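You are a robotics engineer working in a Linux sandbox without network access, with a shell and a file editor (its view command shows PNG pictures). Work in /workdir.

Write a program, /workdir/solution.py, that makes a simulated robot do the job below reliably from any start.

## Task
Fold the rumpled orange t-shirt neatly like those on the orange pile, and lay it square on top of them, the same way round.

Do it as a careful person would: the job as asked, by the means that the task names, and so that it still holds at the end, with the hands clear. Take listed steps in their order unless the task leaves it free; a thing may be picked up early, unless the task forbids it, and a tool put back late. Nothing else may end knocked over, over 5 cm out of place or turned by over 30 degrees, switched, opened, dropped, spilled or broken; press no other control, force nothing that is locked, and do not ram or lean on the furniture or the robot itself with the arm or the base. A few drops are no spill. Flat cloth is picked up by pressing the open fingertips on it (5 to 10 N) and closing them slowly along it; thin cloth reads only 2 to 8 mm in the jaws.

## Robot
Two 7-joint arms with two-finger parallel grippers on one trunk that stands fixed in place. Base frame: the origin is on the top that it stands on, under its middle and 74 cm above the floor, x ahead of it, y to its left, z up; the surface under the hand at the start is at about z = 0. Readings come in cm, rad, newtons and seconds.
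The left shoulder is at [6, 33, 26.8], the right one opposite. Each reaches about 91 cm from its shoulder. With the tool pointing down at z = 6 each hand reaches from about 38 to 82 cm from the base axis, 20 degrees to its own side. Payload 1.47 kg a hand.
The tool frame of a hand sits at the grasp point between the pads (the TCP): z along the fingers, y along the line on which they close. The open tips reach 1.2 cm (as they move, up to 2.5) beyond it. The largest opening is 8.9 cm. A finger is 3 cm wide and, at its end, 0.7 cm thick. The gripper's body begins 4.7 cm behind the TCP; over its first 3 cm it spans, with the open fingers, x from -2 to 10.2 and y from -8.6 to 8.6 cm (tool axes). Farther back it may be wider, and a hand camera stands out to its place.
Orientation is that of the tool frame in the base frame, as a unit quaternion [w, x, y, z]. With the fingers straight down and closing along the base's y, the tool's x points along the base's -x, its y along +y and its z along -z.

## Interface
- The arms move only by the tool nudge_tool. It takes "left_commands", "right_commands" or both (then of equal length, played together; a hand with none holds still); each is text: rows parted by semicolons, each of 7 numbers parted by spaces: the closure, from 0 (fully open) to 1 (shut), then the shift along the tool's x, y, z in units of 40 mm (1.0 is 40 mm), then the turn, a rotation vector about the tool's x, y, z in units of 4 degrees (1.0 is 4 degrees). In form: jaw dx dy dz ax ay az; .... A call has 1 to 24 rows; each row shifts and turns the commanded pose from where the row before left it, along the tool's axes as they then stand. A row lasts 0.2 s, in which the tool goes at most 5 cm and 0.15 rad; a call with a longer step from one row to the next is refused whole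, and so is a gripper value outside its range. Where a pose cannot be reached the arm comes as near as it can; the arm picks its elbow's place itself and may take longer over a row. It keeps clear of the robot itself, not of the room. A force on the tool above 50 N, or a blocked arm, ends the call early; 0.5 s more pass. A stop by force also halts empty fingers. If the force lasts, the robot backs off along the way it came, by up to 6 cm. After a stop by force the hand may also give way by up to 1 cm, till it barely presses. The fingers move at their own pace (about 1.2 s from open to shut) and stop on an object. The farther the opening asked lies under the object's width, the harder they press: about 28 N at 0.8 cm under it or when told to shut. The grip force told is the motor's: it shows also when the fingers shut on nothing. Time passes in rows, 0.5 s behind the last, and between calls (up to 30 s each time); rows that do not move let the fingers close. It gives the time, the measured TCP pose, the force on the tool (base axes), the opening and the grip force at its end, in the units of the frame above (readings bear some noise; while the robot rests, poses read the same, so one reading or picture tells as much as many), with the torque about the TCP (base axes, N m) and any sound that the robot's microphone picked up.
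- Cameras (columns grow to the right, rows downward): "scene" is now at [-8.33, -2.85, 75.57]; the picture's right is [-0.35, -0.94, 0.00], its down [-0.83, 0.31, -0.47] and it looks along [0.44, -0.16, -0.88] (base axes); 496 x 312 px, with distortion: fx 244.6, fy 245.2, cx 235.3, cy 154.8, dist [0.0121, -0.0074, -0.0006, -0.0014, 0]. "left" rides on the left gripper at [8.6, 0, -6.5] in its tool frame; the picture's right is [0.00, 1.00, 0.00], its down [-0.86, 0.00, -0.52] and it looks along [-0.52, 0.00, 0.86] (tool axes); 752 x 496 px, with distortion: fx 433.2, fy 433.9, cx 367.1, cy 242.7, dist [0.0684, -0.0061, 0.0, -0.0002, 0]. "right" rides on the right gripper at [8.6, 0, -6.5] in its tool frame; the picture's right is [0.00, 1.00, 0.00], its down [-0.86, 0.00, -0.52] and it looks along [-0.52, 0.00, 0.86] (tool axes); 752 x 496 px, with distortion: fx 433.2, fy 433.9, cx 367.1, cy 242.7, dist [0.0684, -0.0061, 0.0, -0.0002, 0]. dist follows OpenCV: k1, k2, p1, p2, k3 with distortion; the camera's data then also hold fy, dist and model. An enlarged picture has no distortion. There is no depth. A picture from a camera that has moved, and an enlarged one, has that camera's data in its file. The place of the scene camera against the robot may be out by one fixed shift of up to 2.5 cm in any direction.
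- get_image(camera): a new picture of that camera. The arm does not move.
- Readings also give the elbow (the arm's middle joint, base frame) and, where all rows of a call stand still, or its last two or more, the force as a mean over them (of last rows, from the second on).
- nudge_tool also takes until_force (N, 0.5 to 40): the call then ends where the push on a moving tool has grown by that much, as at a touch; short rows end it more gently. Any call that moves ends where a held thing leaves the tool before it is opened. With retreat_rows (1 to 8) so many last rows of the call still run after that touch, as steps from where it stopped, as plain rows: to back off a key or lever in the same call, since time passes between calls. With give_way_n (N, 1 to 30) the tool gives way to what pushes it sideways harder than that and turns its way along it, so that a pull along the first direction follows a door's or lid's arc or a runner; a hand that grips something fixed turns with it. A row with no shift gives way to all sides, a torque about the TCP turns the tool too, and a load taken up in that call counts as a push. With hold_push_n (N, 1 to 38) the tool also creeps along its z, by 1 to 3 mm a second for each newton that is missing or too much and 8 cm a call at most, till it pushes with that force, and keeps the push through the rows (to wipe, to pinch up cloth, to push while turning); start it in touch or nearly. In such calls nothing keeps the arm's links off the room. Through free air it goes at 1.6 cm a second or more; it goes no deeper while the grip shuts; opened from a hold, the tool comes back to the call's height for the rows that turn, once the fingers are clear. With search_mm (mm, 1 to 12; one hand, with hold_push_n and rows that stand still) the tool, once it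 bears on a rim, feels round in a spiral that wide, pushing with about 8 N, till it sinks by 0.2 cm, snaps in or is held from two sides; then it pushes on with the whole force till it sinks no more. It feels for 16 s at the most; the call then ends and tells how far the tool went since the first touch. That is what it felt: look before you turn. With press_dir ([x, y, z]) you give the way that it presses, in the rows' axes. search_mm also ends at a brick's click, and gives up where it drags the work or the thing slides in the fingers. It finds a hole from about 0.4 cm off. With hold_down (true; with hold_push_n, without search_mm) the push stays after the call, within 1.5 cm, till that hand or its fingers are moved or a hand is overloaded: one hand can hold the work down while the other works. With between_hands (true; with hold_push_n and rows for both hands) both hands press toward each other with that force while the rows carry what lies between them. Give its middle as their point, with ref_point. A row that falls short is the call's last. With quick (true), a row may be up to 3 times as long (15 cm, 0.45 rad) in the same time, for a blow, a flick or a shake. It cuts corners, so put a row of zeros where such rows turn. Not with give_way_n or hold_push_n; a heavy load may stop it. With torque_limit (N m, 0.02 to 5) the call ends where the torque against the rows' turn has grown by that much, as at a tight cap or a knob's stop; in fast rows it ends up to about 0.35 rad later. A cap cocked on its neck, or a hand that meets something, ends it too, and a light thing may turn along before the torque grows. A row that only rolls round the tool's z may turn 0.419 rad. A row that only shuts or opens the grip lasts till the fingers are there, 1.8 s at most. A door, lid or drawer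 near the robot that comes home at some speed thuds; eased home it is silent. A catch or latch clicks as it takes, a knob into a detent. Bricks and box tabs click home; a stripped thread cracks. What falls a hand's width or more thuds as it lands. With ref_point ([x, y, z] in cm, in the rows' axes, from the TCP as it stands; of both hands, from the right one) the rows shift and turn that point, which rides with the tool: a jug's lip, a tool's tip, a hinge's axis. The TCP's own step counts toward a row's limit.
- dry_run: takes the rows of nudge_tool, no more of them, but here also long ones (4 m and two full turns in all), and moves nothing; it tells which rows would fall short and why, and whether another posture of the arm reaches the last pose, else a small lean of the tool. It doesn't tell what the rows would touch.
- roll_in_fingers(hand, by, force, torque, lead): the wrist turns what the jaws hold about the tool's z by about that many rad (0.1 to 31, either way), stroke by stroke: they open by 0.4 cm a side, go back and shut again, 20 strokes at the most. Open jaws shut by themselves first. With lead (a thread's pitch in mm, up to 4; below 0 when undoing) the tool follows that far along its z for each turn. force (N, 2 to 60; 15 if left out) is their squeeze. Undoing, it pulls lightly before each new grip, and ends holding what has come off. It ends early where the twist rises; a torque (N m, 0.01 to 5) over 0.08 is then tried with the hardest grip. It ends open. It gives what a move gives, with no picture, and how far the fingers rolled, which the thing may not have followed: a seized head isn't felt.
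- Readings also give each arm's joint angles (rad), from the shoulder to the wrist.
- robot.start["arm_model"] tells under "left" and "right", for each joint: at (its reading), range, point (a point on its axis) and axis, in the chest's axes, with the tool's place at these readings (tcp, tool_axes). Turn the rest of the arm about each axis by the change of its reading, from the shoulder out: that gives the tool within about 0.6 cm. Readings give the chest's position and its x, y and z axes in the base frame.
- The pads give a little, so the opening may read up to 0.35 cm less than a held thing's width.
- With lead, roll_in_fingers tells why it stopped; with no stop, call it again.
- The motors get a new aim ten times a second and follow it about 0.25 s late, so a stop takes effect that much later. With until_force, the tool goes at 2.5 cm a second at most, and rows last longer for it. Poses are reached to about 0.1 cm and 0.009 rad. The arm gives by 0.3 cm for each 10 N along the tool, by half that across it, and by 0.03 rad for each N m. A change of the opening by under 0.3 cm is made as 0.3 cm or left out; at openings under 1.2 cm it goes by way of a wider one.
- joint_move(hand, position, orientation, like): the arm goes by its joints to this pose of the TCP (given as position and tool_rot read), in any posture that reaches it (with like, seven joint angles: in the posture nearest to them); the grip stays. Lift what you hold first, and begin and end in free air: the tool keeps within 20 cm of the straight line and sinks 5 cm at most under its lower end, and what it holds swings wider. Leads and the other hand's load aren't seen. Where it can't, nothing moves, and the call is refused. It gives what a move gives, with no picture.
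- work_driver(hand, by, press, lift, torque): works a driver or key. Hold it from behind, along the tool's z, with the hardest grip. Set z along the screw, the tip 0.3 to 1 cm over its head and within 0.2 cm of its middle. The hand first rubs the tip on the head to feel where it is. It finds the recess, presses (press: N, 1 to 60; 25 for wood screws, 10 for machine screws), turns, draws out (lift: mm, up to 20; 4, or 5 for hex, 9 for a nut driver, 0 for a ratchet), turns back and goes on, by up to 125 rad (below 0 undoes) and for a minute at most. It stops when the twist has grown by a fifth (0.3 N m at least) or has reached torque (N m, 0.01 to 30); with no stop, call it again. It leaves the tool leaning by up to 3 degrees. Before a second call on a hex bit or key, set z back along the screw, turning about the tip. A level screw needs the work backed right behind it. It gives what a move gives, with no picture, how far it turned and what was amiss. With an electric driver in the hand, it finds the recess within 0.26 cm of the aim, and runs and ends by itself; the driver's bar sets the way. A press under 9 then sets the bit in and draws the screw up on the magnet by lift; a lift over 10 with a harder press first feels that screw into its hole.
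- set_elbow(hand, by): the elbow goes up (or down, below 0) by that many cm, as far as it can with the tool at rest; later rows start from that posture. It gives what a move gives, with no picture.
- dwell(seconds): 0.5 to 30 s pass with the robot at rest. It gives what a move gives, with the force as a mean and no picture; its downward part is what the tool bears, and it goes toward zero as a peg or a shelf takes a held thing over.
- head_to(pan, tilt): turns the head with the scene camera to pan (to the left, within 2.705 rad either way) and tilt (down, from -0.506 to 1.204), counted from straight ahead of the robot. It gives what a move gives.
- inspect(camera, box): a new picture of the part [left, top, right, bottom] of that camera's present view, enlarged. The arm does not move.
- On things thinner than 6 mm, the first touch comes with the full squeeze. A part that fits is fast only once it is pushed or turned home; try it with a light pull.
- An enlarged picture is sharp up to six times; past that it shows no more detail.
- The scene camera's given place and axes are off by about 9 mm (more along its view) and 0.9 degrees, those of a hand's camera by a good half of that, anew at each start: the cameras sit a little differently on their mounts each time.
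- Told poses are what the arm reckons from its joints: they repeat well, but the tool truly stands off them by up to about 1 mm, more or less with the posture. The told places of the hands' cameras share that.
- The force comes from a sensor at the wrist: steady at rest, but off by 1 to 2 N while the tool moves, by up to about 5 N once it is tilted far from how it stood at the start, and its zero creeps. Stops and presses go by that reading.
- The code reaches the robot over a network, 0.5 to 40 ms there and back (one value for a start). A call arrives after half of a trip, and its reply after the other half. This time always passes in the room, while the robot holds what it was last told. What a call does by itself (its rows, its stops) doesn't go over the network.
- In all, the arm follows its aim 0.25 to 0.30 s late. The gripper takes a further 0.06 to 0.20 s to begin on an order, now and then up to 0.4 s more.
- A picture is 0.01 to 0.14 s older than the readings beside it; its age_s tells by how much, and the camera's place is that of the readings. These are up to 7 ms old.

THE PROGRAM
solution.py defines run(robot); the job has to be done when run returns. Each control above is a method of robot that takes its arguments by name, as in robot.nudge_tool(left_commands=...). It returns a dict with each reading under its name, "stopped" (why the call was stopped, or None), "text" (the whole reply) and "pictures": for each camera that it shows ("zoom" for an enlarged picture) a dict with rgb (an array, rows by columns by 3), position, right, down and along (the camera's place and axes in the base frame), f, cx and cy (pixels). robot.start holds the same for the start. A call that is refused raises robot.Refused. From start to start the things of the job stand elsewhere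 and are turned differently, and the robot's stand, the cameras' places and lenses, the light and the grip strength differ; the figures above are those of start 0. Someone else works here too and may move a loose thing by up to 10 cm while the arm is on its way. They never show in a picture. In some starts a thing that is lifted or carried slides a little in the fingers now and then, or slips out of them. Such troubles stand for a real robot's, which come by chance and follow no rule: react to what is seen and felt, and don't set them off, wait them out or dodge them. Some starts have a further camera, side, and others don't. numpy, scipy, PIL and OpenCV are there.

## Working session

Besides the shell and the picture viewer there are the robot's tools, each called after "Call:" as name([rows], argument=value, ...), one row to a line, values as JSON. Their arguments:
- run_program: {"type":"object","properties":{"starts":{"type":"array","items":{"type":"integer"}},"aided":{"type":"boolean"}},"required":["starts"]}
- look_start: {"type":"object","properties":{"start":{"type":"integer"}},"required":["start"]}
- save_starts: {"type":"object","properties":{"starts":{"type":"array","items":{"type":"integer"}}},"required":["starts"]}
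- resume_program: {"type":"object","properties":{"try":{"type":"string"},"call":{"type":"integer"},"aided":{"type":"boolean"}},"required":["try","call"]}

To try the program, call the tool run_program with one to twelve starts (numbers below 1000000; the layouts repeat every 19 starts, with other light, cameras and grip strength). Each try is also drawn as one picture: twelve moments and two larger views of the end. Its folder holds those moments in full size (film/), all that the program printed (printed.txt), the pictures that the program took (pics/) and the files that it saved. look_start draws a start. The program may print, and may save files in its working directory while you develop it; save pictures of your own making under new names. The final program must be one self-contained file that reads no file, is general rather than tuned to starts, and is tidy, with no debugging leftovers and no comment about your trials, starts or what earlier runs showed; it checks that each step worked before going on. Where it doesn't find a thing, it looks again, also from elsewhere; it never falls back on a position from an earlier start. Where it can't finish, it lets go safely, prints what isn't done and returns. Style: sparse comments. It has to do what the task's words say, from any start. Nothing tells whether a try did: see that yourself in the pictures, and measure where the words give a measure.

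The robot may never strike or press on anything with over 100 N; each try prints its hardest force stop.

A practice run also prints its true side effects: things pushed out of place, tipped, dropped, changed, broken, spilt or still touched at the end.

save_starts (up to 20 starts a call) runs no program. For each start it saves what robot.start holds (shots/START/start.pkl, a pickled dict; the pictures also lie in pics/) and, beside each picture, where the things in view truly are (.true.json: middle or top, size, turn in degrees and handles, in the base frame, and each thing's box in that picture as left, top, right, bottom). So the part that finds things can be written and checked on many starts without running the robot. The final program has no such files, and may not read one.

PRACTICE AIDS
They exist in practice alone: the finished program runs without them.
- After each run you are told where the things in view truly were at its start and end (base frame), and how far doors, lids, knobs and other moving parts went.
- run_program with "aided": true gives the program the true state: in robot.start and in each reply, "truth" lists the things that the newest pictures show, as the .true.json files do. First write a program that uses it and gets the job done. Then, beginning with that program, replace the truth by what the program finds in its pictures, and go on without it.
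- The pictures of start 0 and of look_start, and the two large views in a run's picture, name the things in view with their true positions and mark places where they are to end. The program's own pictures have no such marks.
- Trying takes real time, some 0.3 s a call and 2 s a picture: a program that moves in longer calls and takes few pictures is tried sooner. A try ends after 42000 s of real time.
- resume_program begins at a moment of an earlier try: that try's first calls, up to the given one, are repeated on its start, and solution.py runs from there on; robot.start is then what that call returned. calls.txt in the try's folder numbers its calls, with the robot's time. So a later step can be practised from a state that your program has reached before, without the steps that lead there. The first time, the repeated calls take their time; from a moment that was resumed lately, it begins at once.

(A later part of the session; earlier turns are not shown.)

View /workdir/tmp/m_close.png

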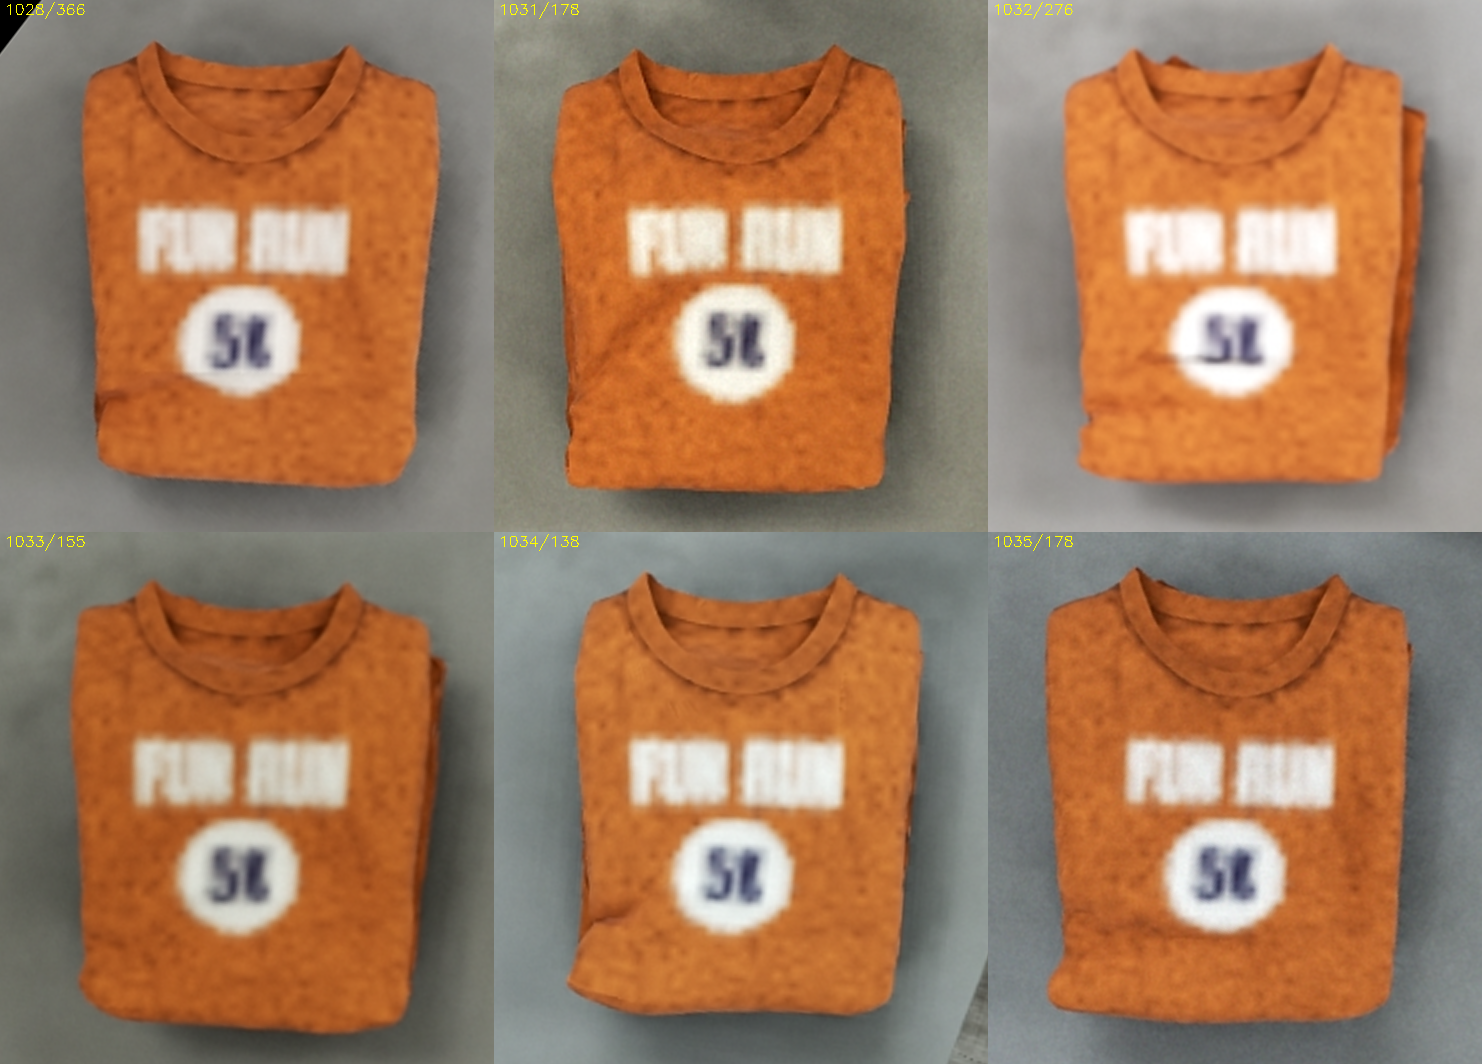

